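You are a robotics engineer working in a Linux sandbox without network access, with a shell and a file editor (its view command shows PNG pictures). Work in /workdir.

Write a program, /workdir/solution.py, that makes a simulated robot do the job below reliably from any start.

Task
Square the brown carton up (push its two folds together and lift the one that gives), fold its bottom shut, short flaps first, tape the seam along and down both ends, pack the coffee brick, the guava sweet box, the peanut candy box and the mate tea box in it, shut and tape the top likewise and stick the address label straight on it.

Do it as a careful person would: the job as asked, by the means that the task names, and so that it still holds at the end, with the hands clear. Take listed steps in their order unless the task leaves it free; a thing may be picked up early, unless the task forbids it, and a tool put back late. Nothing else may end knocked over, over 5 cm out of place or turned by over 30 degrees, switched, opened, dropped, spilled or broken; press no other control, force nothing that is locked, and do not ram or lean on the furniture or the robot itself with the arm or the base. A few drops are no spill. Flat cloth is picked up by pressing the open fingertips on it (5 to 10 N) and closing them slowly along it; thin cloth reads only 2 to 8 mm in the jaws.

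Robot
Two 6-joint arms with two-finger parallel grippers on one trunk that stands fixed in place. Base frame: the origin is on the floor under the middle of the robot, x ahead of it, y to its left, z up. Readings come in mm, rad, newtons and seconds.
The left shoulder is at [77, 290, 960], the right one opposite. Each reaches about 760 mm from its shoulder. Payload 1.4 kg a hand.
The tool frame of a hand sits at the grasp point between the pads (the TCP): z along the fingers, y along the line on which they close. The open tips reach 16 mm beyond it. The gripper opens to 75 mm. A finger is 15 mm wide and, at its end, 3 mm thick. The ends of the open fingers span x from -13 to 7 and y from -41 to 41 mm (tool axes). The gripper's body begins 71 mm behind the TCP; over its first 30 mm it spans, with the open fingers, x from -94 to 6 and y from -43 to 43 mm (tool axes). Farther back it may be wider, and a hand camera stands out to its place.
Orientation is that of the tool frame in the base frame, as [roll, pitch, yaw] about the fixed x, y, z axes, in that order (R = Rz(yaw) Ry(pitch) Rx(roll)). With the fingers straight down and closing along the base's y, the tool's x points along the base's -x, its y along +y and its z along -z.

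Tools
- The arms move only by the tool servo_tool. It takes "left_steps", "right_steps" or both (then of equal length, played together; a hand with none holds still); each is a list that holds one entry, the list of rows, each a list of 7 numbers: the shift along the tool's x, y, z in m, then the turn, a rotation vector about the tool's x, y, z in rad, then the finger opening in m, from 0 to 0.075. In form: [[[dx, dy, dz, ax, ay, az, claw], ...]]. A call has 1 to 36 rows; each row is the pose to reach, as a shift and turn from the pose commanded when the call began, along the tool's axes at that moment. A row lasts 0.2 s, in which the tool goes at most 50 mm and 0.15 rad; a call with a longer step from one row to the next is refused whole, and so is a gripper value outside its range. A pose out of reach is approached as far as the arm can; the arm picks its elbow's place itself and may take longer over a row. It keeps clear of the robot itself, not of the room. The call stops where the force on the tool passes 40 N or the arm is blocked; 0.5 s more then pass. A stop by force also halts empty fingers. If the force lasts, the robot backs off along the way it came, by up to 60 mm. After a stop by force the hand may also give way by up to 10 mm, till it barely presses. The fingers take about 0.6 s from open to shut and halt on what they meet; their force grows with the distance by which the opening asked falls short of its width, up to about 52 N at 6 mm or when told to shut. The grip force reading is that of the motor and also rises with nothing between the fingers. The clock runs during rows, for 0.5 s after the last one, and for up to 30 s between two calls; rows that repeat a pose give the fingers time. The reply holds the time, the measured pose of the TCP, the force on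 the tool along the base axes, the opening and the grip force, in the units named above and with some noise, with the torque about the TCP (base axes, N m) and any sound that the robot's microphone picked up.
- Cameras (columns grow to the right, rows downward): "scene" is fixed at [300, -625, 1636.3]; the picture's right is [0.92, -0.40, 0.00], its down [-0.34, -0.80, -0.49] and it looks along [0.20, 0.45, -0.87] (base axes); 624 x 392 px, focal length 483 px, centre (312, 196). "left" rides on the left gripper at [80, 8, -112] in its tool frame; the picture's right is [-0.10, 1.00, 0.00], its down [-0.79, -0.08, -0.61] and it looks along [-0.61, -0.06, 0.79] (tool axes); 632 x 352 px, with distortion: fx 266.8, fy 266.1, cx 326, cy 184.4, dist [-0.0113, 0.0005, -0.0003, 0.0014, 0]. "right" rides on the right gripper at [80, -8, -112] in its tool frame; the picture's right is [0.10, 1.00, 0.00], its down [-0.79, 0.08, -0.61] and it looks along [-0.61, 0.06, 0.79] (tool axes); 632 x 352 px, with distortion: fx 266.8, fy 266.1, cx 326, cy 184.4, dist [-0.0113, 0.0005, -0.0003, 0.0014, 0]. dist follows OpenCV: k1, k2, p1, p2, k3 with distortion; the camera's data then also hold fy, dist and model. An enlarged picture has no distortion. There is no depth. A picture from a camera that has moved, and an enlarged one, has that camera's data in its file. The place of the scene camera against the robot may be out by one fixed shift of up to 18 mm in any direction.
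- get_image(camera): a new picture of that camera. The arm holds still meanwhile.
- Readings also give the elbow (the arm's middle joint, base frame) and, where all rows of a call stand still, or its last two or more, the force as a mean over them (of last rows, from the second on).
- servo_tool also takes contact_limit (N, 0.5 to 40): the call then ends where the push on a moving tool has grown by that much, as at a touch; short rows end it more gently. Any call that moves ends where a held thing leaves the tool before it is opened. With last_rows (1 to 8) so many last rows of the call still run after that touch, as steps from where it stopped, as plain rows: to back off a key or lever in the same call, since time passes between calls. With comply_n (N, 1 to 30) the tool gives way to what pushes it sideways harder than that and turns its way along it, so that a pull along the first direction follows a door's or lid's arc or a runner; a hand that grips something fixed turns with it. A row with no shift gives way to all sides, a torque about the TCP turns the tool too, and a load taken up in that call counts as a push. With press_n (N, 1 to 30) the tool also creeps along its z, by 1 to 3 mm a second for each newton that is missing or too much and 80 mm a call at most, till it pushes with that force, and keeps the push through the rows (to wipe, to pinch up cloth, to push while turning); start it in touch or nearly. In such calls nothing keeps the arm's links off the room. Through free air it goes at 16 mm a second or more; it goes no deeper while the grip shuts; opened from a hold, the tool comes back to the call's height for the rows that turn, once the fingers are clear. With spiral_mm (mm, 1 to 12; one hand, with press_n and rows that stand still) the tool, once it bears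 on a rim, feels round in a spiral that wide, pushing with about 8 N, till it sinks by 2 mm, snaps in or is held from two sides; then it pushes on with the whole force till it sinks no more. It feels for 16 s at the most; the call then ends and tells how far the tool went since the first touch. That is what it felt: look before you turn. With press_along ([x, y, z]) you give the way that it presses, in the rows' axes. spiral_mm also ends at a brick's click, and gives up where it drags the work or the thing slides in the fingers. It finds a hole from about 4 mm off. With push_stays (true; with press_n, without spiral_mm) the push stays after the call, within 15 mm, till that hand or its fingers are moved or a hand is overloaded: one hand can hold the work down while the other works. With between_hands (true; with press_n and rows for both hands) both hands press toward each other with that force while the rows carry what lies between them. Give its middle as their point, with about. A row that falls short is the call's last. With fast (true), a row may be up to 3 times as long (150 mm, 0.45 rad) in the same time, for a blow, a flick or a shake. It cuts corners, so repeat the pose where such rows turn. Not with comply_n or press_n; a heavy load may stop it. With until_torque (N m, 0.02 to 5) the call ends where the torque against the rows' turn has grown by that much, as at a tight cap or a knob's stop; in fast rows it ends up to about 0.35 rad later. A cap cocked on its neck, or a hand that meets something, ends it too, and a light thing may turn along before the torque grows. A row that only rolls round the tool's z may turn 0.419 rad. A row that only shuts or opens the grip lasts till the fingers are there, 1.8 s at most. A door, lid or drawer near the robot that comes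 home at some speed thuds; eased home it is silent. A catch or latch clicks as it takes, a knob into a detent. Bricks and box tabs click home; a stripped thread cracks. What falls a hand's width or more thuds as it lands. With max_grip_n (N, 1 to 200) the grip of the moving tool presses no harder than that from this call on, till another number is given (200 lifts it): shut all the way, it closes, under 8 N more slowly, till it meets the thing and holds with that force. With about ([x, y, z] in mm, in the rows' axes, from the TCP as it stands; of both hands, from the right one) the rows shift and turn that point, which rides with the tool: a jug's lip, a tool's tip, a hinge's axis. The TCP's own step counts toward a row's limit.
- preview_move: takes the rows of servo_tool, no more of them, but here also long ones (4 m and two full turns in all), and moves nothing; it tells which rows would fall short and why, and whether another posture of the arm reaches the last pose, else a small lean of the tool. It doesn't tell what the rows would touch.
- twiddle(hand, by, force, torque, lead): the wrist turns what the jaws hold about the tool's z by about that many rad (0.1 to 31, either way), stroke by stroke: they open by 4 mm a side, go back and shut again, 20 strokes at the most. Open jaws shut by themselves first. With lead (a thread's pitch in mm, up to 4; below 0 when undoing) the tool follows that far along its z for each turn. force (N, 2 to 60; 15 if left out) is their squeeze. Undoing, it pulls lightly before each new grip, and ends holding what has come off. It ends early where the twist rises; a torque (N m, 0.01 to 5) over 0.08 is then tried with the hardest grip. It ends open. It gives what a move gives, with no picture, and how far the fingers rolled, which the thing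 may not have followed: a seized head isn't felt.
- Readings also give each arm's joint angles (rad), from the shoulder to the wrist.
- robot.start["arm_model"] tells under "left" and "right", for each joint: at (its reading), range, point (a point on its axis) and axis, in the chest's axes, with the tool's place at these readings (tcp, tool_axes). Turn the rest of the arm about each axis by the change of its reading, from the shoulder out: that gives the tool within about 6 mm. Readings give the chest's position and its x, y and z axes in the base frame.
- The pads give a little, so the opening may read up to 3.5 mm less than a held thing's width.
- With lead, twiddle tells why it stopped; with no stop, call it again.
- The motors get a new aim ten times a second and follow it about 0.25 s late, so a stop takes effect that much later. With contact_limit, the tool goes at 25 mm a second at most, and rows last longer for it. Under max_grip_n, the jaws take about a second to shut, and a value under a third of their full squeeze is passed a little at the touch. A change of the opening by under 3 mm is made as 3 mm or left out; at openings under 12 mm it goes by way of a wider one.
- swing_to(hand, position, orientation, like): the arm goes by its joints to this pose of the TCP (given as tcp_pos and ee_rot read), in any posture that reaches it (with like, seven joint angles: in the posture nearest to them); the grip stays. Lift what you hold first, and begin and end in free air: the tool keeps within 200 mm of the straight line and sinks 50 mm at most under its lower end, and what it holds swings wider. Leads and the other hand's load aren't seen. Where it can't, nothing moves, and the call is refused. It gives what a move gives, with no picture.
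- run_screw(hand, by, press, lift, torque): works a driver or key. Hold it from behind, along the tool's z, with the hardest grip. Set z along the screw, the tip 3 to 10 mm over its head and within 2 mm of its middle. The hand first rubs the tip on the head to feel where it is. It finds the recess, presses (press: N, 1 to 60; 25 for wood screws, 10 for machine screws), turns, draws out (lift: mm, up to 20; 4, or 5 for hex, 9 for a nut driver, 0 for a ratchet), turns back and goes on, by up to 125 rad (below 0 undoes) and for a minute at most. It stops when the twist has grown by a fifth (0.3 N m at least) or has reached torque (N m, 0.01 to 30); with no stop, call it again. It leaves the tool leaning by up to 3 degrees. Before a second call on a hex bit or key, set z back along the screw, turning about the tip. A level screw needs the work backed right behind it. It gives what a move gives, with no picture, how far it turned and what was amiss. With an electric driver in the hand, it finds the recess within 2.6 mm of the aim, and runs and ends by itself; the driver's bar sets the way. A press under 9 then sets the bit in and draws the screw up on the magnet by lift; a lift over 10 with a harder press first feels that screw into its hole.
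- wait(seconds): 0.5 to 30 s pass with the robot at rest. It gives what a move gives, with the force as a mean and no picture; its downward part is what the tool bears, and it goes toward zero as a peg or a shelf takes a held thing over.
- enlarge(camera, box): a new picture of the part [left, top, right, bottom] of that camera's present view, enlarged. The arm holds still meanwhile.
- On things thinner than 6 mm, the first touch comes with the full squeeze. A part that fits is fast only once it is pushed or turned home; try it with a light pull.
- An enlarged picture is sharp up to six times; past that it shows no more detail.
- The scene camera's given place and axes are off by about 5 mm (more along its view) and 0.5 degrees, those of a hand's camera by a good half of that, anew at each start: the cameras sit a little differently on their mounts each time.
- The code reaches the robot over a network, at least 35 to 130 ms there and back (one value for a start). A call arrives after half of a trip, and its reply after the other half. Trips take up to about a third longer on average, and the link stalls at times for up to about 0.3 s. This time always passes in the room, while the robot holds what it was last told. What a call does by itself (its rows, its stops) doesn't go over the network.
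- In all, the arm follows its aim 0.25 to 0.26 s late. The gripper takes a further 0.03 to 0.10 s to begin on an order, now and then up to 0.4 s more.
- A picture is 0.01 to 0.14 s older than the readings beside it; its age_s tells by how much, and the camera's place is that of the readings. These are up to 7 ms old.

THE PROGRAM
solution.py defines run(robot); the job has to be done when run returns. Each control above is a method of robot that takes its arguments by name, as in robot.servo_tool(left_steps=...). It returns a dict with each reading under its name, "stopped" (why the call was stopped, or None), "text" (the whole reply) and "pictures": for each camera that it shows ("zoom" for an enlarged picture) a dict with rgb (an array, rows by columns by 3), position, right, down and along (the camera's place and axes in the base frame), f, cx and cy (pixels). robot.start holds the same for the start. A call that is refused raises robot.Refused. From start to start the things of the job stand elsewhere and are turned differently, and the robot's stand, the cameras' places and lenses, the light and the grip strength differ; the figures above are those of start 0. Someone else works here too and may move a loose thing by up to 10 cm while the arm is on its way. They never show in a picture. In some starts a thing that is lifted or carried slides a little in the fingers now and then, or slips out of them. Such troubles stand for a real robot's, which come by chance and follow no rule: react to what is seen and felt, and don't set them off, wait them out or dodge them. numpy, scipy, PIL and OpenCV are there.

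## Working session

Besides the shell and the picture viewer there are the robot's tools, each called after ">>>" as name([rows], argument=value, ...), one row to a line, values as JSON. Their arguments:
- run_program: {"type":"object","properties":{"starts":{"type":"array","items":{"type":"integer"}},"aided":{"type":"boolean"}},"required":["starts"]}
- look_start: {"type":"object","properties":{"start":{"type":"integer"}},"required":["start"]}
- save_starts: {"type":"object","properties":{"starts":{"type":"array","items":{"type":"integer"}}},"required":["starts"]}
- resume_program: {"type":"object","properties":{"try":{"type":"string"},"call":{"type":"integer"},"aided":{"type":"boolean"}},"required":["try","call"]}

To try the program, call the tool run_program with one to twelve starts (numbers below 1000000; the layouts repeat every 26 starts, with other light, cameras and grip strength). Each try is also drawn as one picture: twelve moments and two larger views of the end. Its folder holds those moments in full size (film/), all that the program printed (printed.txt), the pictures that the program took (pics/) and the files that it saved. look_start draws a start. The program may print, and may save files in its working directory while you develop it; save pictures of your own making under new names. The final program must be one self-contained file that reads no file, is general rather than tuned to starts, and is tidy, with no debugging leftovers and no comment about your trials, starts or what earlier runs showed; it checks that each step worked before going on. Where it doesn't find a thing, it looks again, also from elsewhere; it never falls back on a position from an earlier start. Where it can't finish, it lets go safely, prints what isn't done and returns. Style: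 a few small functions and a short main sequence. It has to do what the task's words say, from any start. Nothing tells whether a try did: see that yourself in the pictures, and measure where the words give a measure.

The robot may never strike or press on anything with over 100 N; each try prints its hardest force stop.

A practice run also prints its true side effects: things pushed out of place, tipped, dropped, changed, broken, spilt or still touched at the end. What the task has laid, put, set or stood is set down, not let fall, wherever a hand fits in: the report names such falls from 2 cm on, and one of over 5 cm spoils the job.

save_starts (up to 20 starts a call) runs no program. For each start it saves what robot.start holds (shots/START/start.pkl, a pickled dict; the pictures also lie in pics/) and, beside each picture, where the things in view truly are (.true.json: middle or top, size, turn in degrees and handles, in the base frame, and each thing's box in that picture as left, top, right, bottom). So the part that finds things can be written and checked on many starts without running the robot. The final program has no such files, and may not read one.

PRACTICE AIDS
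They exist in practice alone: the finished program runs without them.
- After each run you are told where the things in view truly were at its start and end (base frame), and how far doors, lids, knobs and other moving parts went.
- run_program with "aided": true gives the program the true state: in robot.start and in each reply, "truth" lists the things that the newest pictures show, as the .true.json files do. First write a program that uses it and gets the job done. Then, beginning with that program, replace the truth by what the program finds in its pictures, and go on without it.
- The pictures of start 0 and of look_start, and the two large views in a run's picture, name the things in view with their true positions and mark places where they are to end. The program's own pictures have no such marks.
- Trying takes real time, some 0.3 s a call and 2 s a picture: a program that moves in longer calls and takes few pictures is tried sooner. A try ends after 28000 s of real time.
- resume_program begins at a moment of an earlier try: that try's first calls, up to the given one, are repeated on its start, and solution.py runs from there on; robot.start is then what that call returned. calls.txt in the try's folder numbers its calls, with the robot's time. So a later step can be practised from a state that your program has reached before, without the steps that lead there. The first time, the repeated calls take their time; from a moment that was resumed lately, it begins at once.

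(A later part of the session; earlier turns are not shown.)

```bash
cd /workdir && cat src/b_arm.py src/d_rig.py
```

```text
# ---------------------------------------------------------------- the arms

SIDE = {"left": 1.0, "right": -1.0}
LOWEST = vec(-2.57, -1.52, 0.36, -1.52, 0.05, -2.04)
HIGHEST = vec(3.0, 2.04, 3.04, 1.52, 3.09, 2.04)
UPPER, FORE, STRAIGHT = 264, np.hypot(245, 60), np.arctan2(60, 245)
WRIST = vec(-44, 0, -166.3)
STIFFNESS = vec(330, 300, 300, 15.5, 14, 9.5)  # N m per rad
FRICTION = np.radians([0.05, 0.25, 0.25, 0.9, 0.9, 0.9])  # how far each joint stays behind its aim
GIVE = np.radians([0.06, 0.06, 0.02, 0.45, 0.65, 0.5])  # per N m, beyond what the motors read


def shoulder(hand):
    return vec(60, 300 * SIDE[hand], 960)


def links(hand, joints):
    """The frames of the six joints and of the tool."""
    s, q = SIDE[hand], np.degrees(joints)
    frames = [pose(shoulder(hand), rot(Z, -s * q[0]))]
    for place, turn in (((20, 0, 0), rot(Y, q[1])), ((0, 0, 264), rot(Y, q[2] - 90)),
                        ((245, 0, 60), rot(Y, q[3] - 90)), ((0, 0, -74), rot(X, s * (q[4] - 90))),
                        ((0, 0, 0), rot(Z, s * q[5])), (WRIST, DOWN)):
        frames.append(frames[-1] @ pose(place, turn))
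    return frames


def fk(hand, joints):
    return links(hand, joints)[-1]


def ik(hand, tool):
    """The joint angles for a tool pose, elbow up; a pose that is too far gives a stretched arm."""
    s, wrist = SIDE[hand], at(tool, WRIST) - shoulder(hand)
    turn = rot(Z, -heading(wrist)) @ tool[:3, :3] @ DOWN
    pitch = np.arctan2(turn[0, 2], turn[2, 2])
    out, up = norm(wrist[:2]) - 20 + 74 * np.sin(pitch), wrist[2] + 74 * np.cos(pitch)
    bend = np.arccos(np.clip((out ** 2 + up ** 2 - UPPER ** 2 - FORE ** 2) / (2 * UPPER * FORE), -1, 1))
    lift = np.arctan2(out, up) - np.arctan2(FORE * np.sin(bend), UPPER + FORE * np.cos(bend))
    elbow = bend + STRAIGHT
    return vec(-s * np.radians(heading(wrist)), lift, elbow, pitch - lift - elbow + np.pi,
               np.pi / 2 - s * np.arcsin(np.clip(turn[1, 2], -1, 1)), s * np.arctan2(turn[1, 0], turn[1, 1]))


def jacobian(hand, joints, point):
    """How far a point that rides with the tool shifts with each joint."""
    s, frames = SIDE[hand], links(hand, joints)
    return np.column_stack([np.cross(frame[:3, :3] @ axis, point - frame[:3, 3])
                            for frame, axis in zip(frames, (-s * Z, Y, Y, Y, s * X, s * Z))])


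def sag(hand, joints):
    """How far the hand's weight bends the joints unseen."""
    return -0.009 * GIVE * jacobian(hand, joints, at(fk(hand, joints), (-30, 0, -100)))[2]


def loaded(hand, tool, force, point=TIP):
    """The pose to ask for so that the soft arm, with its tool held at a pose, pushes with this force."""
    joints = ik(hand, tool)
    return fk(hand, joints + jacobian(hand, joints, at(tool, point)).T @ force / 1000 / STIFFNESS)


def arm_solids(hand, jaw):
    """The arm's solids, each with the number of the link that carries it."""
    side = 8 * SIDE[hand]
    fingers = [np.vstack([block((back, 6), sorted((k * jaw / 2, k * (jaw / 2 + thick))), (z,))
                          for z, back, thick in ((-58, -72, 21), (16, -5, 3.5))]) for k in (-1, 1)]
    tool = fingers + [block((-94, 6), (-44, 44), (-101, -66)), drum(-44, 0, 36, (-200, -101)),
                      block((6, 92), (side - 14, side + 14), (-128, -102))]
    return [(6, solid) for solid in tool] + [
        (3, block((-38, 38), (-38, 38), (-74, 35))), (3, at(pose((0, 0, -74), rot(Y, 90)), drum(0, 0, 30, (30, 90)))),
        (2, block((-40, 250), (-34, 34), (21, 89))), (1, block((-55, 55), (-55, 55), (0, 300)))]


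@lru_cache(maxsize=None)
def arm_skin(hand, jaw):
    return [(link, skin([solid], 10 if link > 2 else 20)) for link, solid in arm_solids(hand, jaw)]


def arm_at(hand, tool, parts):
    frames = links(hand, ik(hand, tool))
    return [at(frames[link], part) for link, part in parts]
# ---------------------------------------------------------------- moving

class Rig:
    """Moves the arms and takes pictures. Its poses are true ones: the joints' errors are taken out."""

    def __init__(self, robot):
        self.robot, self.now, self.heard = robot, robot.start, []
        self.zero, self.lead, self.trim = ({hand: np.zeros(6) for hand in SIDE} for _ in range(3))
        self.base = {hand: np.zeros(3) for hand in SIDE}
        self.mount = {camera: np.eye(4) for camera in (*SIDE, "scene")}
        self.table_tone = {camera: np.zeros(3) for camera in self.mount}
        self.jaw = {hand: self.width(hand) for hand in SIDE}
        self.weight = {hand: (0, TIP) for hand in SIDE}  # of what the hand carries, and where in its frame
        self.sent, self.aimed, self.goal, self.adrift = {}, {}, {}, set()
        for hand in SIDE:
            self.forget(hand)
        self.bracket = {hand: inv(self.sent[hand]) @ View(robot.start["pictures"][hand], hand).frame for hand in SIDE}

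    def call(self, name, **args):
        reply = getattr(self.robot, name)(**args)
        if "time_s" in reply:
            self.now = reply
            self.heard += reply.get("heard", "").replace(",", " ").split()
        return reply

    def motors(self, hand):
        turn = Rotation.from_euler("xyz", self.now[hand + "_ee_rot"]).as_matrix()
        return ik(hand, pose(self.now[hand + "_tcp_pos"], turn))

    def tool_at(self, hand, motors):
        return pose(self.base[hand]) @ fk(hand, motors + self.zero[hand] + sag(hand, motors))

    def motors_for(self, hand, tool):
        motors = ik(hand, pose(-self.base[hand]) @ tool) - self.zero[hand]
        return motors - sag(hand, motors)

    def read(self, hand):
        return self.tool_at(hand, self.motors(hand))

    def force(self, hand):
        return np.array(self.now.get(hand + "_mean force", self.now[hand + "_wrist_force"]), float)

    def width(self, hand):
        return self.now[hand + "_grip_width"]

    def forget(self, hand):
        """Takes the arm's present place for its aim, as the robot does after a stop."""
        self.aimed[hand], self.goal[hand] = self.motors(hand), self.read(hand)
        self.sent[hand] = fk(hand, self.aimed[hand])
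        self.lead[hand], self.trim[hand] = np.zeros(6), np.zeros(6)
        self.adrift.add(hand)

    def anchor(self, hand):
        """Sends the last pose as an absolute one, so that the rows, which are relative, start from a known one."""
        tool = self.sent[hand]
        with suppress(self.robot.Refused):
            if self.call("swing_to", hand=hand, position=list(tool[:3, 3]), like=list(self.now[hand + "_joint angles"]),
                         orientation=list(Rotation.from_matrix(tool[:3, :3]).as_euler("xyz")))["stopped"]:
                self.forget(hand)
            else:
                self.adrift.discard(hand)

    def room(self, hand, tool):
        """How many degrees the joint nearest to its end has left at this pose; 2 mm of reach count as a degree."""
        joints = self.motors_for(hand, tool)
        bend = joints[2] - STRAIGHT
        spare = (UPPER + FORE) * (1 - np.cos(bend / 2)) if bend > 0.01 else -apart(self.tool_at(hand, joints), tool)[0]
        return min(np.degrees(np.delete(np.minimum(joints - LOWEST, HIGHEST - joints), 2)).min(),
                   np.degrees(HIGHEST[2] - joints[2]), spare / 2 - 0.5)

    def leant(self, hand, tool, room=8.0, most=68):
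        """The pose, leant away from the shoulder about its fingertips as little as it takes to reach it."""
        tip = at(tool, TIP)
        tools = (tip_at(tip, rot(np.cross(tip - shoulder(hand), Z), lean) @ tool[:3, :3]) for lean in range(0, most + 1, 2))
        return best(tools, lambda other: self.room(hand, other), room)

    def drive(self, hand, tool):
        """The pose to send for a true one; each joint is led by its friction in the way that it goes."""
        weight, middle = self.weight[hand]
        joints = np.clip(self.motors_for(hand, loaded(hand, tool, weight * Z, middle)) + self.trim[hand], LOWEST, HIGHEST)
        self.lead[hand] = np.clip(self.lead[hand] + 3 * (joints - self.aimed[hand]), -FRICTION, FRICTION)
        self.aimed[hand] = joints
        return fk(hand, np.clip(joints + self.lead[hand], LOWEST, HIGHEST))

    def play(self, ways, jaws=None, hold=0, **options):
        """Sends a row for each pose in the hands' ways. Tells whether all of them were done."""
        for hand in self.adrift & set(ways):
            self.anchor(hand)
        jaws = {hand: float(np.clip((jaws or {}).get(hand, self.jaw[hand]), 0, 75)) for hand in ways}
        rows = [{hand: self.sent[hand] for hand in ways}]
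        for tools in zip(*ways.values()):
            last, row = rows[-1], {hand: self.drive(hand, tool) for hand, tool in zip(ways, tools)}
            count = int(max(max(apart(last[hand], row[hand]) / vec(48, 8.3)) for hand in ways)) + 1
            rows += [{hand: blend(last[hand], row[hand], (i + 1) / count) for hand in ways} for i in range(count)]
        rows += rows[-1:] * hold
        self.jaw.update(jaws)
        for first in range(1, len(rows), 36):
            part, steps = rows[first:first + 36], {}
            for hand in ways:
                shifts = [inv(self.sent[hand]) @ row[hand] for row in part]
                steps[hand + "_steps"] = [[[*(t[:3, 3] / 1000), *rotvec(t), jaws[hand] / 1000] for t in shifts]]
            reply = self.call("servo_tool", **steps, **options)
            self.sent.update(part[-1])
            if reply["stopped"] or "out of reach" in reply["text"]:
                for hand in SIDE:
                    self.forget(hand)
                return False
        self.goal.update({hand: way[-1] for hand, way in ways.items()})
        return True

    def move(self, ways, speed=150.0, spin=40.0, **options):
        """Straight moves through each hand's waypoints, both hands in step."""
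        ways = {hand: [self.goal[hand], *np.reshape(way, (-1, 4, 4))] for hand, way in ways.items()}
        rows = {hand: [] for hand in ways}
        for k in range(1, min(len(way) for way in ways.values())):
            seconds = max(max(apart(way[k - 1], way[k]) / vec(speed, spin)) for way in ways.values())
            count = int(seconds / 0.2 + 0.9) or 1
            for hand, way in ways.items():
                rows[hand] += [blend(way[k - 1], way[k], (i + 1) / count) for i in range(count)]
        return self.play(rows, **options)

    def go(self, hand, way, jaw=None, **options):
        return self.move({hand: way}, jaws=None if jaw is None else {hand: jaw}, **options)

    def shift(self, hand, by, **options):
        return self.go(hand, pose(by) @ self.goal[hand], **options)

    def grip(self, hand, jaw, **options):
        """Shuts or opens the fingers; gives the opening that they come to."""
        self.go(hand, self.goal[hand], jaw, hold=1, **options)
        return self.width(hand)

    def joint_way(self, hand, start, end, per_row=1):
        """The poses that follow a start on the straight way of the joints."""
        ends = self.motors_for(hand, start), self.motors_for(hand, end)
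        way = [fk(hand, motors) for motors in np.linspace(*ends, 9)]
        count = int(8 * per_row * max(max(apart(a, b) / vec(44, 7.5)) for a, b in zip(way, way[1:]))) + 2
        return [self.tool_at(hand, motors) for motors in np.linspace(*ends, count)[1:-1]] + [end]

    def swing(self, hand, tool, jaw=None, **options):
        self.trim[hand] = np.zeros(6)
        return self.play({hand: self.joint_way(hand, self.goal[hand], tool)}, None if jaw is None else {hand: jaw}, **options)

    def settle(self, hand, point=TIP):
        """In free air, takes out what a point of the tool is still off its goal."""
        for _ in range(2):
            if norm(at(self.read(hand), point) - at(self.goal[hand], point)) > 3.5:
                lacking = 0.8 * (self.motors_for(hand, self.goal[hand]) - self.motors(hand))
                self.trim[hand] += lacking
                self.aimed[hand] += 0.7 * lacking
                self.play({hand: [self.goal[hand]]}, hold=1)

    def photo(self, camera, box=None):
        reply = self.call("enlarge", camera=camera, box=box) if box else self.call("get_image", camera=camera)
        view = View(next(iter(reply["pictures"].values())), camera)
        view.told, view.table_tone = view.frame, self.table_tone[camera]
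        if camera in SIDE:
            view.joints = ik(camera, view.told @ inv(self.bracket[camera]))
        view.frame = self.camera_pose(view)
        view.hide([part for hand in SIDE for part in arm_at(hand, self.read(hand), arm_solids(hand, self.width(hand)))])
        return view

    def camera_pose(self, view):
        if view.camera not in SIDE:
            return view.told @ self.mount["scene"]
        return self.tool_at(view.camera, view.joints) @ self.bracket[view.camera] @ self.mount[view.camera]
```

```bash
cd /workdir && ls runs/124_start122 | head -20; for s in 122 148 120 106; do echo == $s; cut -c1-170 runs/124_start$s/log.txt | tail -n 22; done
```

```text
calls.txt
ck_0.pkl
ck_1.pkl
film
film.png
log.txt
look001.pkl
look002.pkl
look003.pkl
look004.pkl
look005.pkl
look006.pkl
look007.pkl
look008.pkl
look009.pkl
look010.pkl
look011.pkl
pics
printed.txt
solution.py
== 122
found car45 e(-2,2,0) tap35 e(0,2,0) lab39 e(-3,1,0) fee46 e(-3,1,0) mat44 e(-2,0,0) pea32 e(-1,0,0) gua40 e(-1,1,0) cof25/25/28 e(-1,1,0) tra41 e(-1,1,0) 58s
CK 0 call 67
[70 t=138] L1 take_gun>take:1217 tape (459,-557,740) y-4 t0 e(0,1,0) q38
[82 t=154] L2 gun_aside>move_gun:1326 tape (474,-708,740) y-0 t0 e(0,0,0) q42
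[85 t=159] L3 square_up>drag:1389 carton (481,-320,746) y20 t90 n0 r0 f0 l0 c2 e(0,0,0) q43
[94 t=178] L4 square_up carton (453,-289,746) y-20 t90 n0 r0 f0 l0 c2 e(-3,0,0) y-3 q39
[97 t=185] L5 square_up>drag:1389 carton (454,-290,746) y-18 t90 n0 r0 f0 l0 c2 e(-2,-1,0) q41
[106 t=198] L6 square_up carton (435,-293,746) y-74 t90 n0 r0 f0 l0 c2 e(-1,1,0) q46
[109 t=204] L7 square_up>drag:1389 carton (434,-294,746) y-74 t90 n0 r0 f0 l0 c2 e(-2,0,0) q42
[118 t=216] L8 square_up carton (432,-287,746) y-85 t90 n0 r0 f0 l0 c2 e(-2,0,0) q45
[121 t=221] L9 square_up>drag:1389 carton (432,-286,746) y-85 t90 n0 r0 f0 l0 c2 e(-2,0,0) q43
[130 t=233] L10 square_up carton (439,-296,746) y-89 t90 n0 r0 f0 l0 c2 e(-3,0,0) q46
[156 t=286] L11 square_up carton (439,-261,818) y-90 t90 n0 r0 f0 l0 c81 e(0,1,0) q42
CK 1 call 156
real 458 s, sim 286 s, 156 calls
== 148
found car45 e(-3,2,0) tap31 e(1,2,0) lab54 e(-3,1,0) fee39 e(-4,1,0) mat42 e(-1,1,0) pea31 e(-1,1,0) gua40 e(-1,1,0) cof26/27/27 e(-2,1,0) tra40 e(-1,1,0) 92s
CK 0 call 67
[70 t=137] L1 take_gun>take:1217 tape (459,-556,740) y-3 t0 e(0,2,0) q38
[82 t=153] L2 gun_aside>move_gun:1326 tape (477,-707,740) y0 t0 e(1,1,0) q41
[85 t=157] L3 square_up>drag:1389 carton (480,-320,746) y20 t90 n0 r0 f0 l0 c2 e(-2,1,0) q43
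[94 t=176] L4 square_up carton (464,-267,746) y6 t90 n0 r0 f0 l0 c2 e(-1,3,0) q44
[97 t=196] L5 square_up>drag:1389 carton (464,-267,746) y6 t90 n0 r0 f0 l0 c2 e(-1,2,0) q41
[106 t=213] L6 square_up carton (420,-257,746) y1 t90 n0 r0 f0 l0 c2 e(-1,0,0) q44
[109 t=229] L7 square_up>drag:1389 carton (422,-258,746) y1 t90 n0 r0 f0 l0 c2 e(1,0,0) q41
[118 t=243] L8 square_up carton (421,-280,746) y-47 t90 n0 r0 f0 l0 c2 e(-2,0,0) q45
[121 t=250] L9 square_up>drag:1389 carton (423,-281,746) y-46 t90 n0 r0 f0 l0 c2 e(0,-1,0) q40
[130 t=263] L10 square_up carton (431,-289,746) y-82 t90 n0 r0 f0 l0 c2 e(-3,2,0) q45
[133 t=268] L11 square_up>drag:1389 carton (431,-291,746) y-82 t90 n0 r0 f0 l0 c2 e(-3,0,0) q42
[142 t=280] L12 square_up carton (437,-294,746) y-87 t90 n0 r0 f0 l0 c2 e(-3,2,0) q45
[168 t=332] L13 square_up carton (438,-252,817) y-90 t90 n0 r0 f0 l0 c79 e(0,1,0) q43
CK 1 call 168
real 519 s, sim 332 s, 168 calls
== 120
found car46 e(-2,-7,0) tap31 e(2,-5,0) lab54 e(-2,-5,0) fee38 e(-2,-5,0) mat40 e(-1,-6,0) pea31 e(-1,-5,0) gua36 e(0,-5,0) cof26/28/27 e(0,-5,0) tra40 e(-2,-6,0) 89s
CK 0 call 67
[70 t=143] L1 take_gun>take:1217 tape (498,-595,740) y9 t0 e(0,-6,0) q40
[83 t=160] L2 gun_aside>move_gun:1326 tape (519,-630,740) y16 t0 e(0,-6,0) q42
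[86 t=168] L3 square_up>drag:1389 carton (427,-309,746) y-110 t90 n0 r0 f0 l0 c2 e(-1,-6,0) q44
[95 t=184] L4 square_up carton (431,-301,746) y-96 t90 n0 r0 f0 l0 c2 e(-2,-5,0) q46
[98 t=190] L5 square_up>drag:1389 carton (432,-302,746) y-96 t90 n0 r0 f0 l0 c2 e(-1,-6,0) q41
[107 t=202] L6 square_up carton (431,-300,746) y-96 t90 n0 r0 f0 l0 c2 e(-3,-4,0) q46
[110 t=208] L7 square_up>drag:1389 carton (431,-301,746) y-96 t90 n0 r0 f0 l0 c2 e(-3,-6,0) q42
[119 t=220] L8 square_up carton (431,-300,746) y-95 t90 n0 r0 f0 l0 c2 e(-2,-5,0) q46
[122 t=226] L9 square_up>drag:1389 carton (431,-301,746) y-95 t90 n0 r0 f0 l0 c2 e(-2,-6,0) q41
[131 t=238] L10 square_up carton (430,-299,746) y-95 t90 n0 r0 f0 l0 c2 e(-2,-6,0) q46
[158 t=293] L11 square_up carton (435,-238,817) y-96 t90 n0 r0 f0 l0 c79 e(-1,-6,-1) q42
CK 1 call 158
real 451 s, sim 293 s, 158 calls
== 106
found car44 e(-5,-2,0) tap32 e(-3,-3,0) lab53 e(-4,-2,0) fee39 e(-6,-2,0) mat39 e(-2,-1,0) pea26/22/26 e(-3,-1,0) gua32 e(-2,-1,0) cof28/28/28 e(-1,-1,0) tra37 e(-4,-3,0)
CK 0 call 67
[70 t=139] L1 take_gun>take:1217 tape (489,-519,740) y-8 t0 e(-3,-3,0) q41
[82 t=154] L2 gun_aside>move_gun:1326 tape (507,-618,740) y15 t0 e(-5,-3,0) q42
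[110 t=208] L3 square_up carton (431,-225,818) y-89 t90 n0 r0 f0 l0 c81 e(-2,-2,0) q43
CK 1 call 110
real 363 s, sim 208 s, 110 calls
```

```bash
cd /workdir && grep -n "" runs/124_start148/trace.txt | sed -n 84,120p | cut -c1-220; cat src/i_handle.py
```

```text
84:148 t295 open_up:1430 |l (405,-130,747) e(-11,53,-34) F(0,19,1) w0 |r (410,-471,752) e(7,-50,-41) F(0,-21,0) w8  
85:149 t296 open_up:1430 |l (405,-130,747) e(-11,53,-34) F(0,22,1) w0 |r (410,-470,763) e(7,-49,-39) F(2,-22,1) w8   *carton (438,-297,754) y-88 t90 n0 r-0 f0 l0 c8
86:150 t297 open_up:1430 |l (404,-127,744) e(-9,38,-22) F(-1,13,6) w0 |r (412,-471,774) e(6,-37,-27) F(-1,-13,0) w8   *carton (439,-296,760) y-87 t90 n0 r-0 f0 l0 c12
87:151 t298 open_up:1430 |l (405,-124,741) e(-6,26,-13) F(-3,9,4) w0 |r (414,-462,801) e(6,-25,-16) F(1,-11,2) w8   *carton (441,-290,773) y-87 t90 n0 r-0 f0 l0 c23
88:152 t300 open_up:1430 |l (405,-124,741) e(-4,17,-8) F(0,6,5) w0 |r (413,-443,835) e(5,-19,-9) F(2,-10,4) w9   *carton (440,-280,790) y-87 t90 n0 r-0 f0 l0 c38
89:153 t301 open_up:1430 |l (405,-123,741) e(-3,14,-6) F(-3,7,4) w0 |r (412,-415,861) e(4,-14,-5) F(2,-8,6) w9   *carton (439,-266,805) y-87 t90 n0 r-0 f0 l0 c54
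90:154 t302 open_up:1430 |l (404,-123,741) e(-2,11,-4) F(3,4,7) w0 |r (410,-380,881) e(3,-8,0) F(1,-7,9) w9   *carton (438,-248,814) y-87 t90 n0 r-0 f0 l0 c70
91:155 t304 open_up:1430 |l (405,-123,741) e(-2,11,-4) F(4,4,8) w0 |r (409,-352,888) e(2,-3,2) F(2,-5,7) w9   *carton (436,-233,819) y-87 t91 n0 r-0 f0 l0 c82
92:156 t305 open_up:1430 |l (405,-123,741) e(-2,10,-3) F(-1,7,4) w0 |r (406,-326,891) e(1,-1,2) F(1,-4,7) w9   *carton (436,-221,820) y-88 t91 n0 r-0 f0 l0 c92
93:157 t306 open_up:1437 |l (406,-155,751) e(-2,11,-7) F(1,2,-2) w0 |r (406,-359,891) e(-2,-2,0) F(-2,0,4) w9   *carton (433,-251,823) y-88 t93 n0 r-0 f0 l0 c94
94:158 t308 open_up:1439 |r (407,-362,889) e(-3,9,10) F(-1,-1,14) w9  
95:159 t309 open_up:1440 |l (402,-112,858) e(-1,-1,-1) F(2,-2,0) w0   *carton (437,-254,819) y-88 t90 n0 r-0 f0 l0 c91
96:160 t314 park:1109 |l (195,489,930) e(-5,-1,0) F(1,1,1) w75  
97:161 t318 open_up:1444 |r (403,-257,837) e(-2,3,7) F(0,-7,19) w9   *carton (437,-191,797) y-89 t90 n0 r-0 f0 l0 c135
98:162 t321 open_up:1446 |r (410,-343,883) e(0,0,0) F(-3,1,0) w9   *carton (439,-236,819) y-89 t90 n0 r-0 f0 l0 c93
99:163 t322 open_up:1447 |r (411,-372,923) e(0,1,0) F(-3,2,-1) w9   *carton (438,-254,818) y-89 t90 n0 r-0 f0 l0 c80
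100:164 t328 square_up:1470 |l (386,-111,1004) e(-1,-2,1) F(-2,1,0) w75  
101:165 t332 square_up:1470 |r (321,-355,1012) e(1,-1,0) F(1,0,1) w75  
# ---------------------------------------------------------------- taking and putting

ASKEW = 10  # degrees by which a grip may lean and still hold
HANDLE = vec(-50, -17, 27)  # where the gun is gripped: mostly ahead to move it, reversed to tape with it
AHEAD, REVERSED = pose(HANDLE, aim(0, 36)), pose(HANDLE, aim(180, -15))


def persist(job, thing, done, act, tries=4):
    """Acts, and looks at what came of it, till the thing is as it should be."""
    for _ in range(tries):
        if done():
            return
        try:
            act()
        except Missed as miss:
            recover(job, miss, thing)
        job.look(thing)
    if not done():
        raise Trouble(f"the {thing.name} didn't come right in {tries} tries")


def recover(job, miss, but=None):
    print(f"Once more, as {miss}.")
    withdraw(job)
    if miss.thing:
        miss.thing.upset = True
        if miss.thing is not but:
            job.look(miss.thing)


def withdraw(job):
    """Lowers what the hands carry till it rests, opens them and draws them back."""
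    for hand in (hand for hand in SIDE if not near_to(job.goal[hand], parked(hand), 20, 10)):
        if hand in job.held:
            height = job.held[hand][0].corners()[:, 2].min() - TABLE
            job.let_go(hand)
            job.shift(hand, -height * Z, contact_limit=8)
        job.go(hand, job.read(hand), min(job.width(hand) + 16, 75), hold=3)
        job.go(hand, job.raised(hand, job.goal[hand] @ pose(-35 * Z), 45), speed=80)


def take(job, hand, thing, grip, jaw, widths, squeeze=200, way_in=55 * Z):
    """Takes a loose thing by a grip that is given in its frame; the fingers have to halt between two widths."""
    first = thing.frame
    for _ in range(3):
        seen = thing.frame
        job.travel(hand, job.leant(hand, pose(way_in) @ seen @ grip, 3), jaw)
        if near_to(first, job.last_missed, 12, 8):  # it was found there again, so the view from here is poor
            break
        if not job.glance(thing, [hand]) or not near_to(first, thing.frame, 30, 12):
            job.last_missed = first
            raise Missed(f"the {thing.name} is no longer where it was", thing)
        if near_to(seen, thing.frame, 12, 8):
            break
    tool, job.last_missed = job.leant(hand, thing.frame @ grip, 4, ASKEW), np.eye(4)
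    job.go(hand, job.leant(hand, pose(0.7 * way_in) @ tool, 3), speed=60)
    job.settle(hand)
    there = job.go(hand, tool, contact_limit=12) and near_to(job.read(hand), tool, 16, 10)
    if not there or not widths[0] < job.grip(hand, 0, max_grip_n=squeeze) < widths[1]:
        raise Missed(f"the fingers didn't get hold of the {thing.name}", thing)
    off = inv(job.read(hand)) @ thing.frame @ grip
    thing.frame = job.read(hand) @ pose(off[:3, 3] * (1, 0, 1), spun(rotvec(off) * Y)) @ inv(grip)
    job.hold(hand, thing)


def put_down(job, hand, frame, jaw, above=30):
    tool = job.leant(hand, job.carrying(hand, frame), 0, ASKEW)
    job.travel(hand, job.leant(hand, pose(above * Z) @ tool, 0, 2 * ASKEW))
    job.settle(hand)
    job.go(hand, pose(4 * Z) @ tool, speed=60)
    job.let_go(hand)
    job.go(hand, tool, speed=20)
    job.grip(hand, jaw)
    job.go(hand, job.raised(hand, tool, 60) if tool[2, 2] < -0.5 else tool @ pose(-90 * Z))


def nearest_corner(job, name):
    """The least x and y of a thing."""
    return job.things[name].corners().min(0)[:2]


def room_at_gun(job, frame, grip, up=30):
    return min(job.room("right", pose(z * Z) @ frame @ grip) for z in (0, up))


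def on_edge(gun):
    return abs(gun.lie[2, 2]) < 0.5


def handle(gun):
    """The spot to grip; on its back, the gun's steel plate is in the way of the usual one."""
    return at(gun.lie, HANDLE - (27 if gun.lie[2, 2] < -0.5 else 0) * X)


def take_gun(job, grip, up):
    thickness = 52 if on_edge(job.gun) else 23
    take(job, "right", job.gun, grip, min(thickness + 37, 75), (thickness - 7, thickness + 7))
    job.go("right", job.leant("right", pose(up * Z) @ job.goal["right"], 2, ASKEW), speed=90)


def draw_gun_near(job):
    """Drags the gun by a slanting grip from where it can't be lifted."""
    grips = [job.gun.frame @ pose(handle(job.gun) + 8 * Z, aim(toward)) for toward in (0, 180)]
    tool = best((job.leant("right", grip, 4) for grip in grips), lambda tool: job.room("right", tool), 4)
    job.travel("right", job.raised("right", tool, 60), 70)
    job.go("right", tool, speed=50)
    job.grip("right", 0, max_grip_n=20)
    pull = 80 * unit((shoulder("right") - tool[:3, 3]) * (1, 0.5, 0))
    pull[0] = max(pull[0], nearest_corner(job, "tray")[0] + 60 - job.gun.frame[0, 3])  # well on the table
    job.shift("right", pull, speed=60)
    job.grip("right", 70)
    job.go("right", job.raised("right", job.goal["right"], 60))


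def gun_grips(job):
    """On the handle; or, if the gun stands on its edge, across the roll and clear of what sticks up."""
    gun = job.gun
    if not on_edge(gun):
        return [pose(handle(gun), aim(*how)) for how in ((0, 16), (0, 26), (0, 36), (0, 44), (180, -15), (180, 5), (180, 22))]
    obstacles = cKDTree(skin(gun.parts()[2:4] + job.carton.parts()))
    grips = [pose(at(gun.lie, ROLL), aim(*how)) @ pose(-42 * Z) for how in product((0, 180), (0, 20, -20, 40, -40))]
    gaps = [gap(job.body("right", gun.frame @ grip, 75), obstacles) for grip in grips]
    return [grip for grip, clear in zip(grips, gaps) if clear >= min(12, max(gaps))]


def carry_gun(job, places):
    """Sets the gun in the first of some places that one grip allows, or else draws it near."""
    def room(how):
        return min(room_at_gun(job, frame, how[1]) for frame in (job.gun.frame, how[0]))

    place, grip = best(list(product(places, gun_grips(job))), room, 3)
    if room((place, grip)) < 0:
        draw_gun_near(job)
    else:
        take_gun(job, grip, 30)
        put_down(job, "right", place, 60 if place[2, 2] > 0.9 else 75)


def right_gun(job):
    """Sees to it that the gun lies cap up; after a fall it is rolled back, by a quarter turn at a time."""
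    gun = job.gun

    def act():
        way = -1 if gun.lie[2, 1] > 0.5 else 1
        rolled = gun.resting(rot(X, 71 * way) @ gun.lie[:3, :3] @ rot(Z, -13)) @ inv(gun.lie)
        carry_gun(job, [flat(520, -570, TABLE + 2, yaw - 90 * way) @ rolled for yaw in (-30, -10, -50, 10, -70)])
        gun.upset = True

    persist(job, gun, lambda: gun.lie[2, 2] > 0.5, act, 12)


def move_gun(job, place):
    """Sets the gun in a place; by stages, if the wrist can't turn it so far at once."""
    def act():
        right_gun(job)
        stages = [blend(job.gun.frame, place, share) for share in (1, 0.7, 0.4, 0.2)]
        carry_gun(job, [pose(place[:3, 3], stage) for stage in stages] + stages)

    persist(job, job.gun, lambda: near_to(job.gun.frame @ job.gun.lie, place, 16, 8), act, 12)
```

```bash
cd /workdir && grep "drag" runs/124_start148/trace.txt | head -24 | cut -c1-200; grep "drag" runs/124_start120/trace.txt | sed -n 9,18p | cut -c1-200
```

```text
83 t157 drag:1388 |r (438,-386,792) e(-2,-1,-1) F(-2,1,0) w75  
86 t160 drag:1391 |r (439,-382,749) e(-2,0,4) F(2,-2,14) w75  
87 t164 drag:1394 |r (377,-307,750) e(7,-10,3) F(0,-8,15) w74   *carton (465,-272,746) y6 t90 n0 r0 f0 l0 c2
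88 t164 drag:1396 |r (377,-302,751) e(1,-8,3) F(-1,-5,13) w74  
89 t166 drag:1397 |r (377,-304,792) e(0,-2,-1) F(0,-1,-1) w75  
95 t196 drag:1388 |r (498,-313,794) e(4,-1,0) F(-2,0,1) w75  
98 t198 drag:1391 |r (491,-310,749) e(2,-2,5) F(-1,0,13) w75  
99 t202 drag:1394 |r (431,-343,752) e(25,-11,6) F(7,-3,16) w74   *carton (434,-268,746) y1 t90 n0 r0 f0 l0 c2
100 t203 drag:1396 |r (420,-333,753) e(20,-14,6) F(6,-3,15) w74   *carton (421,-258,746) y1 t90 n0 r0 f0 l0 c2
101 t204 drag:1397 |r (419,-336,795) e(0,-2,0) F(0,0,-1) w75  
107 t229 drag:1388 |r (450,-307,793) e(4,-2,0) F(-2,0,0) w75  
110 t232 drag:1391 |r (445,-306,751) e(-2,-1,5) F(3,-2,17) w75  
111 t236 drag:1394 |r (397,-329,751) e(10,9,5) F(3,1,12) w75   *carton (423,-280,746) y-46 t90 n0 r0 f0 l0 c2
112 t236 drag:1396 |r (397,-328,752) e(3,11,5) F(-1,1,10) w75  
113 t238 drag:1397 |r (397,-325,793) e(1,3,0) F(0,-1,-2) w75  
119 t250 drag:1388 |r (407,-332,793) e(4,-2,-1) F(-1,0,1) w75  
122 t252 drag:1391 |r (402,-333,751) e(-2,1,4) F(0,-4,18) w75  
123 t256 drag:1394 |r (383,-317,751) e(14,1,4) F(0,-1,12) w75   *carton (433,-291,747) y-82 t91 n0 r-0 f0 l0 c2
124 t257 drag:1396 |r (383,-319,753) e(7,5,5) F(0,1,11) w75  
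125 t258 drag:1397 |r (383,-317,795) e(1,3,0) F(0,0,-1) w75  
131 t268 drag:1388 |r (388,-322,792) e(1,-1,-2) F(0,0,1) w75  
134 t271 drag:1391 |r (383,-322,751) e(-1,2,4) F(-2,-1,19) w75  
135 t273 drag:1394 |r (388,-326,752) e(-17,6,3) F(-5,0,12) w75   *carton (438,-296,746) y-87 t90 n0 r-0 f0 l0 c2
136 t274 drag:1396 |r (388,-324,752) e(-16,5,3) F(-1,-2,13) w75  
101 t196 drag:1396 |r (373,-323,750) e(21,-5,3) F(2,-4,16) w75  
102 t197 drag:1397 |r (374,-325,793) e(0,-2,1) F(0,0,0) w75  
108 t208 drag:1388 |r (381,-322,793) e(0,-2,0) F(0,0,0) w75  
111 t211 drag:1391 |r (377,-323,751) e(0,1,4) F(-5,-2,18) w74  
112 t213 drag:1394 |r (374,-325,751) e(22,1,4) F(2,-1,11) w75  
113 t213 drag:1396 |r (374,-325,751) e(20,-1,5) F(0,-2,13) w75  
114 t215 drag:1397 |r (374,-323,794) e(0,1,1) F(0,-1,0) w75  
120 t226 drag:1388 |r (381,-321,793) e(0,-1,0) F(0,0,1) w75  
123 t229 drag:1391 |r (376,-322,751) e(-1,3,4) F(-5,-2,18) w74  
124 t230 drag:1394 |r (373,-324,751) e(22,-2,4) F(2,-2,13) w75  
```

```bash
cd /workdir && for d in runs/124_start* runs/122_start* runs/121_start*; do echo $d; grep "meet_folds" $d/trace.txt | grep "|l.*|r" | cut -c1-190 | sed 's/meet_folds://; s/t90 n0.*l0//' | awk 'NR%3!=1'; done
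```

```text
runs/124_start105
99 t202 1409 |l (385,13,741) e(-3,19,1) F(-1,14,19) w0 |r (402,-368,743) e(2,-12,1) F(-1,-12,12) w8  
100 t203 1411 |l (390,-3,748) e(-3,7,-1) F(-2,5,-1) w0 |r (395,-350,754) e(1,-6,-5) F(2,-5,-2) w8  
runs/124_start106
88 t169 1409 |l (398,-92,741) e(-1,6,1) F(-1,6,6) w0 |r (398,-463,744) e(3,-15,2) F(-2,-14,14) w8  
89 t170 1411 |l (401,-104,745) e(-2,11,-5) F(-2,6,-1) w0 |r (398,-449,754) e(7,-13,-6) F(1,-6,-2) w9   *carton (432,-276,746) y-90  c2
runs/124_start107
101 t196 1409 |l (436,-45,740) e(1,9,0) F(-1,7,5) w0 |r (429,-406,741) e(0,-2,0) F(0,-6,4) w8  
102 t197 1411 |l (437,-49,743) e(-2,19,-6) F(-3,11,0) w0 |r (424,-399,745) e(1,-18,-13) F(0,-9,0) w7  
runs/124_start109
99 t192 1409 |l (363,-153,741) e(-1,3,1) F(-1,3,2) w0 |r (360,-518,745) e(0,-12,4) F(-2,-12,13) w9  
100 t194 1411 |l (362,-157,744) e(-6,21,-8) F(-1,9,1) w0 |r (358,-509,750) e(4,-19,-14) F(0,-7,-1) w8  
runs/124_start120
136 t252 1409 |l (417,-125,740) e(0,4,0) F(3,0,7) w0 |r (384,-482,744) e(-1,-5,2) F(-1,-9,9) w8   *carton (432,-298,746) y-92  c2
137 t254 1411 |l (417,-126,741) e(-1,21,-8) F(3,8,5) w0 |r (382,-479,746) e(2,-23,-16) F(0,-12,-1) w8  
runs/124_start122
134 t245 1409 |l (408,-122,741) e(1,5,1) F(-2,6,5) w0 |r (414,-488,744) e(2,-10,2) F(0,-9,9) w8  
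135 t247 1411 |l (409,-128,742) e(-4,18,-8) F(3,6,4) w0 |r (413,-478,750) e(5,-18,-11) F(0,-6,-1) w8   *carton (441,-300,746) y-89  c2
runs/124_start148
146 t292 1409 |l (403,-120,741) e(1,7,1) F(-2,6,4) w0 |r (416,-490,744) e(1,-14,2) F(-2,-12,11) w9  
147 t294 1411 |l (405,-129,746) e(-4,15,-5) F(-2,10,1) w0 |r (414,-479,749) e(5,-18,-12) F(2,-10,-2) w8   *carton (439,-300,747) y-87  c2
runs/122_start104
101 t194 1412 |l (439,-106,740) e(1,0,0) F(-4,3,2) w0 |r (433,-466,741) e(1,-10,0) F(0,-10,8) w8   *carton (466,-278,746) y-90  c2
102 t196 1414 |l (439,-110,741) e(-4,19,-8) F(2,9,4) w0 |r (433,-460,745) e(5,-20,-14) F(1,-9,-1) w7  
runs/122_start106
88 t169 1412 |l (398,-93,741) e(-1,5,1) F(-1,4,4) w0 |r (402,-464,744) e(4,-16,2) F(-3,-12,14) w8  
89 t170 1414 |l (400,-104,745) e(-3,12,-5) F(0,4,1) w0 |r (401,-450,754) e(6,-13,-7) F(0,-5,-2) w9   *carton (432,-277,748) y-90 t91 n0 r-0 f0 l0 c2
118 t224 1412 |l (397,-79,740) e(-1,19,0) F(0,12,12) w0 |r (398,-461,744) e(1,-13,3) F(-2,-14,14) w10  
119 t226 1414 |l (402,-97,747) e(0,7,-2) F(2,3,-1) w0 |r (392,-442,755) e(1,-8,-6) F(1,-4,-2) w10   *carton (430,-270,747) y-90 t91 n0 r-0 f0 l0 c2
148 t280 1412 |l (401,-77,740) e(-1,19,0) F(0,12,12) w0 |r (396,-459,745) e(2,-13,3) F(-3,-14,14) w10  
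149 t282 1414 |l (406,-94,747) e(0,7,-1) F(-2,6,0) w0 |r (391,-439,755) e(1,-8,-6) F(0,-4,-2) w10  
runs/122_start108
100 t197 1412 |l (424,-39,740) e(0,8,0) F(-2,6,5) w0 |r (407,-402,744) e(-1,-5,3) F(-1,-7,6) w9  
101 t199 1414 |l (424,-43,742) e(-3,18,-6) F(-3,11,2) w0 |r (403,-393,750) e(2,-16,-11) F(0,-10,0) w8  
runs/122_start112
101 t193 1412 |l (375,-178,743) e(-1,1,3) F(-3,4,1) w0 |r (343,-536,745) e(0,-9,3) F(0,-6,5) w8   *carton (392,-353,746) y-93  c2
102 t195 1414 |l (373,-182,744) e(-4,20,-8) F(3,6,2) w0 |r (343,-531,749) e(3,-23,-14) F(1,-10,-2) w8  
runs/122_start118
113 t213 1412 |l (400,-155,740) e(-1,7,0) F(-1,7,8) w0 |r (385,-516,743) e(1,-5,2) F(-2,-4,4) w10  
114 t214 1414 |l (401,-157,741) e(-3,22,-8) F(2,12,9) w0 |r (383,-508,749) e(2,-19,-12) F(0,-10,0) w9  
runs/122_start120
148 t277 1412 |l (408,-123,739) e(1,4,-1) F(-2,3,3) w0 |r (376,-480,744) e(0,-5,3) F(0,-8,7) w8   *carton (423,-296,746) y-93  c2
149 t279 1414 |l (408,-125,740) e(-2,21,-8) F(-1,11,6) w0 |r (376,-478,746) e(4,-24,-16) F(0,-12,-1) w8  
runs/122_start122
runs/121_start100
99 t194 1412 |l (409,-168,741) e(0,1,1) F(-2,3,2) w0 |r (395,-525,744) e(0,-6,2) F(0,-8,8) w10  
100 t195 1414 |l (410,-170,742) e(-2,21,-8) F(-4,12,1) w0 |r (392,-521,745) e(1,-24,-17) F(0,-8,-1) w9  
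runs/121_start101
102 t198 1412 |l (404,-149,744) e(-3,1,4) F(-4,3,0) w0 |r (401,-511,745) e(2,-11,3) F(-2,-12,14) w9  
103 t200 1414 |l (402,-153,746) e(-6,20,-8) F(-2,11,0) w0 |r (401,-503,749) e(6,-20,-14) F(0,-8,-1) w8  
runs/121_start102
98 t188 1412 |l (431,-62,740) e(0,2,0) F(-3,2,0) w0 |r (444,-421,744) e(1,-7,2) F(0,-9,7) w8  
99 t190 1414 |l (431,-66,741) e(-5,19,-8) F(-1,9,3) w0 |r (441,-415,747) e(4,-20,-13) F(1,-10,-1) w8   *carton (469,-234,746) y-88  c2
runs/121_start103
98 t190 1412 |l (393,-98,740) e(0,12,0) F(-1,10,8) w0 |r (385,-474,744) e(-1,-14,2) F(-2,-13,14) w9  
99 t191 1414 |l (396,-113,745) e(-2,9,-4) F(0,4,0) w0 |r (383,-457,755) e(4,-11,-6) F(0,-3,-1) w9  
runs/121_start97
123 t241 1412 |l (378,-55,739) e(-3,19,-1) F(1,13,15) w0 |r (408,-427,745) e(0,-4,3) F(-1,-8,8) w10  
124 t243 1414 |l (384,-67,744) e(-4,14,-6) F(1,5,0) w0 |r (400,-411,753) e(0,-9,-9) F(1,-8,-1) w10   *carton (430,-236,746) y-87  c2
runs/121_start98
99 t189 1412 |l (403,-89,740) e(0,8,0) F(-1,6,6) w0 |r (412,-458,744) e(1,-11,3) F(-2,-12,12) w10  
100 t191 1414 |l (406,-96,745) e(-3,17,-6) F(1,6,0) w0 |r (409,-449,749) e(4,-18,-12) F(1,-8,-1) w10  
runs/121_start99
97 t190 1412 |l (388,-125,740) e(0,7,0) F(-2,6,6) w0 |r (436,-488,745) e(1,-9,3) F(1,-10,10) w8  
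98 t191 1414 |l (391,-132,744) e(-7,18,-8) F(-1,8,1) w0 |r (435,-482,750) e(7,-21,-13) F(0,-7,0) w8  
```

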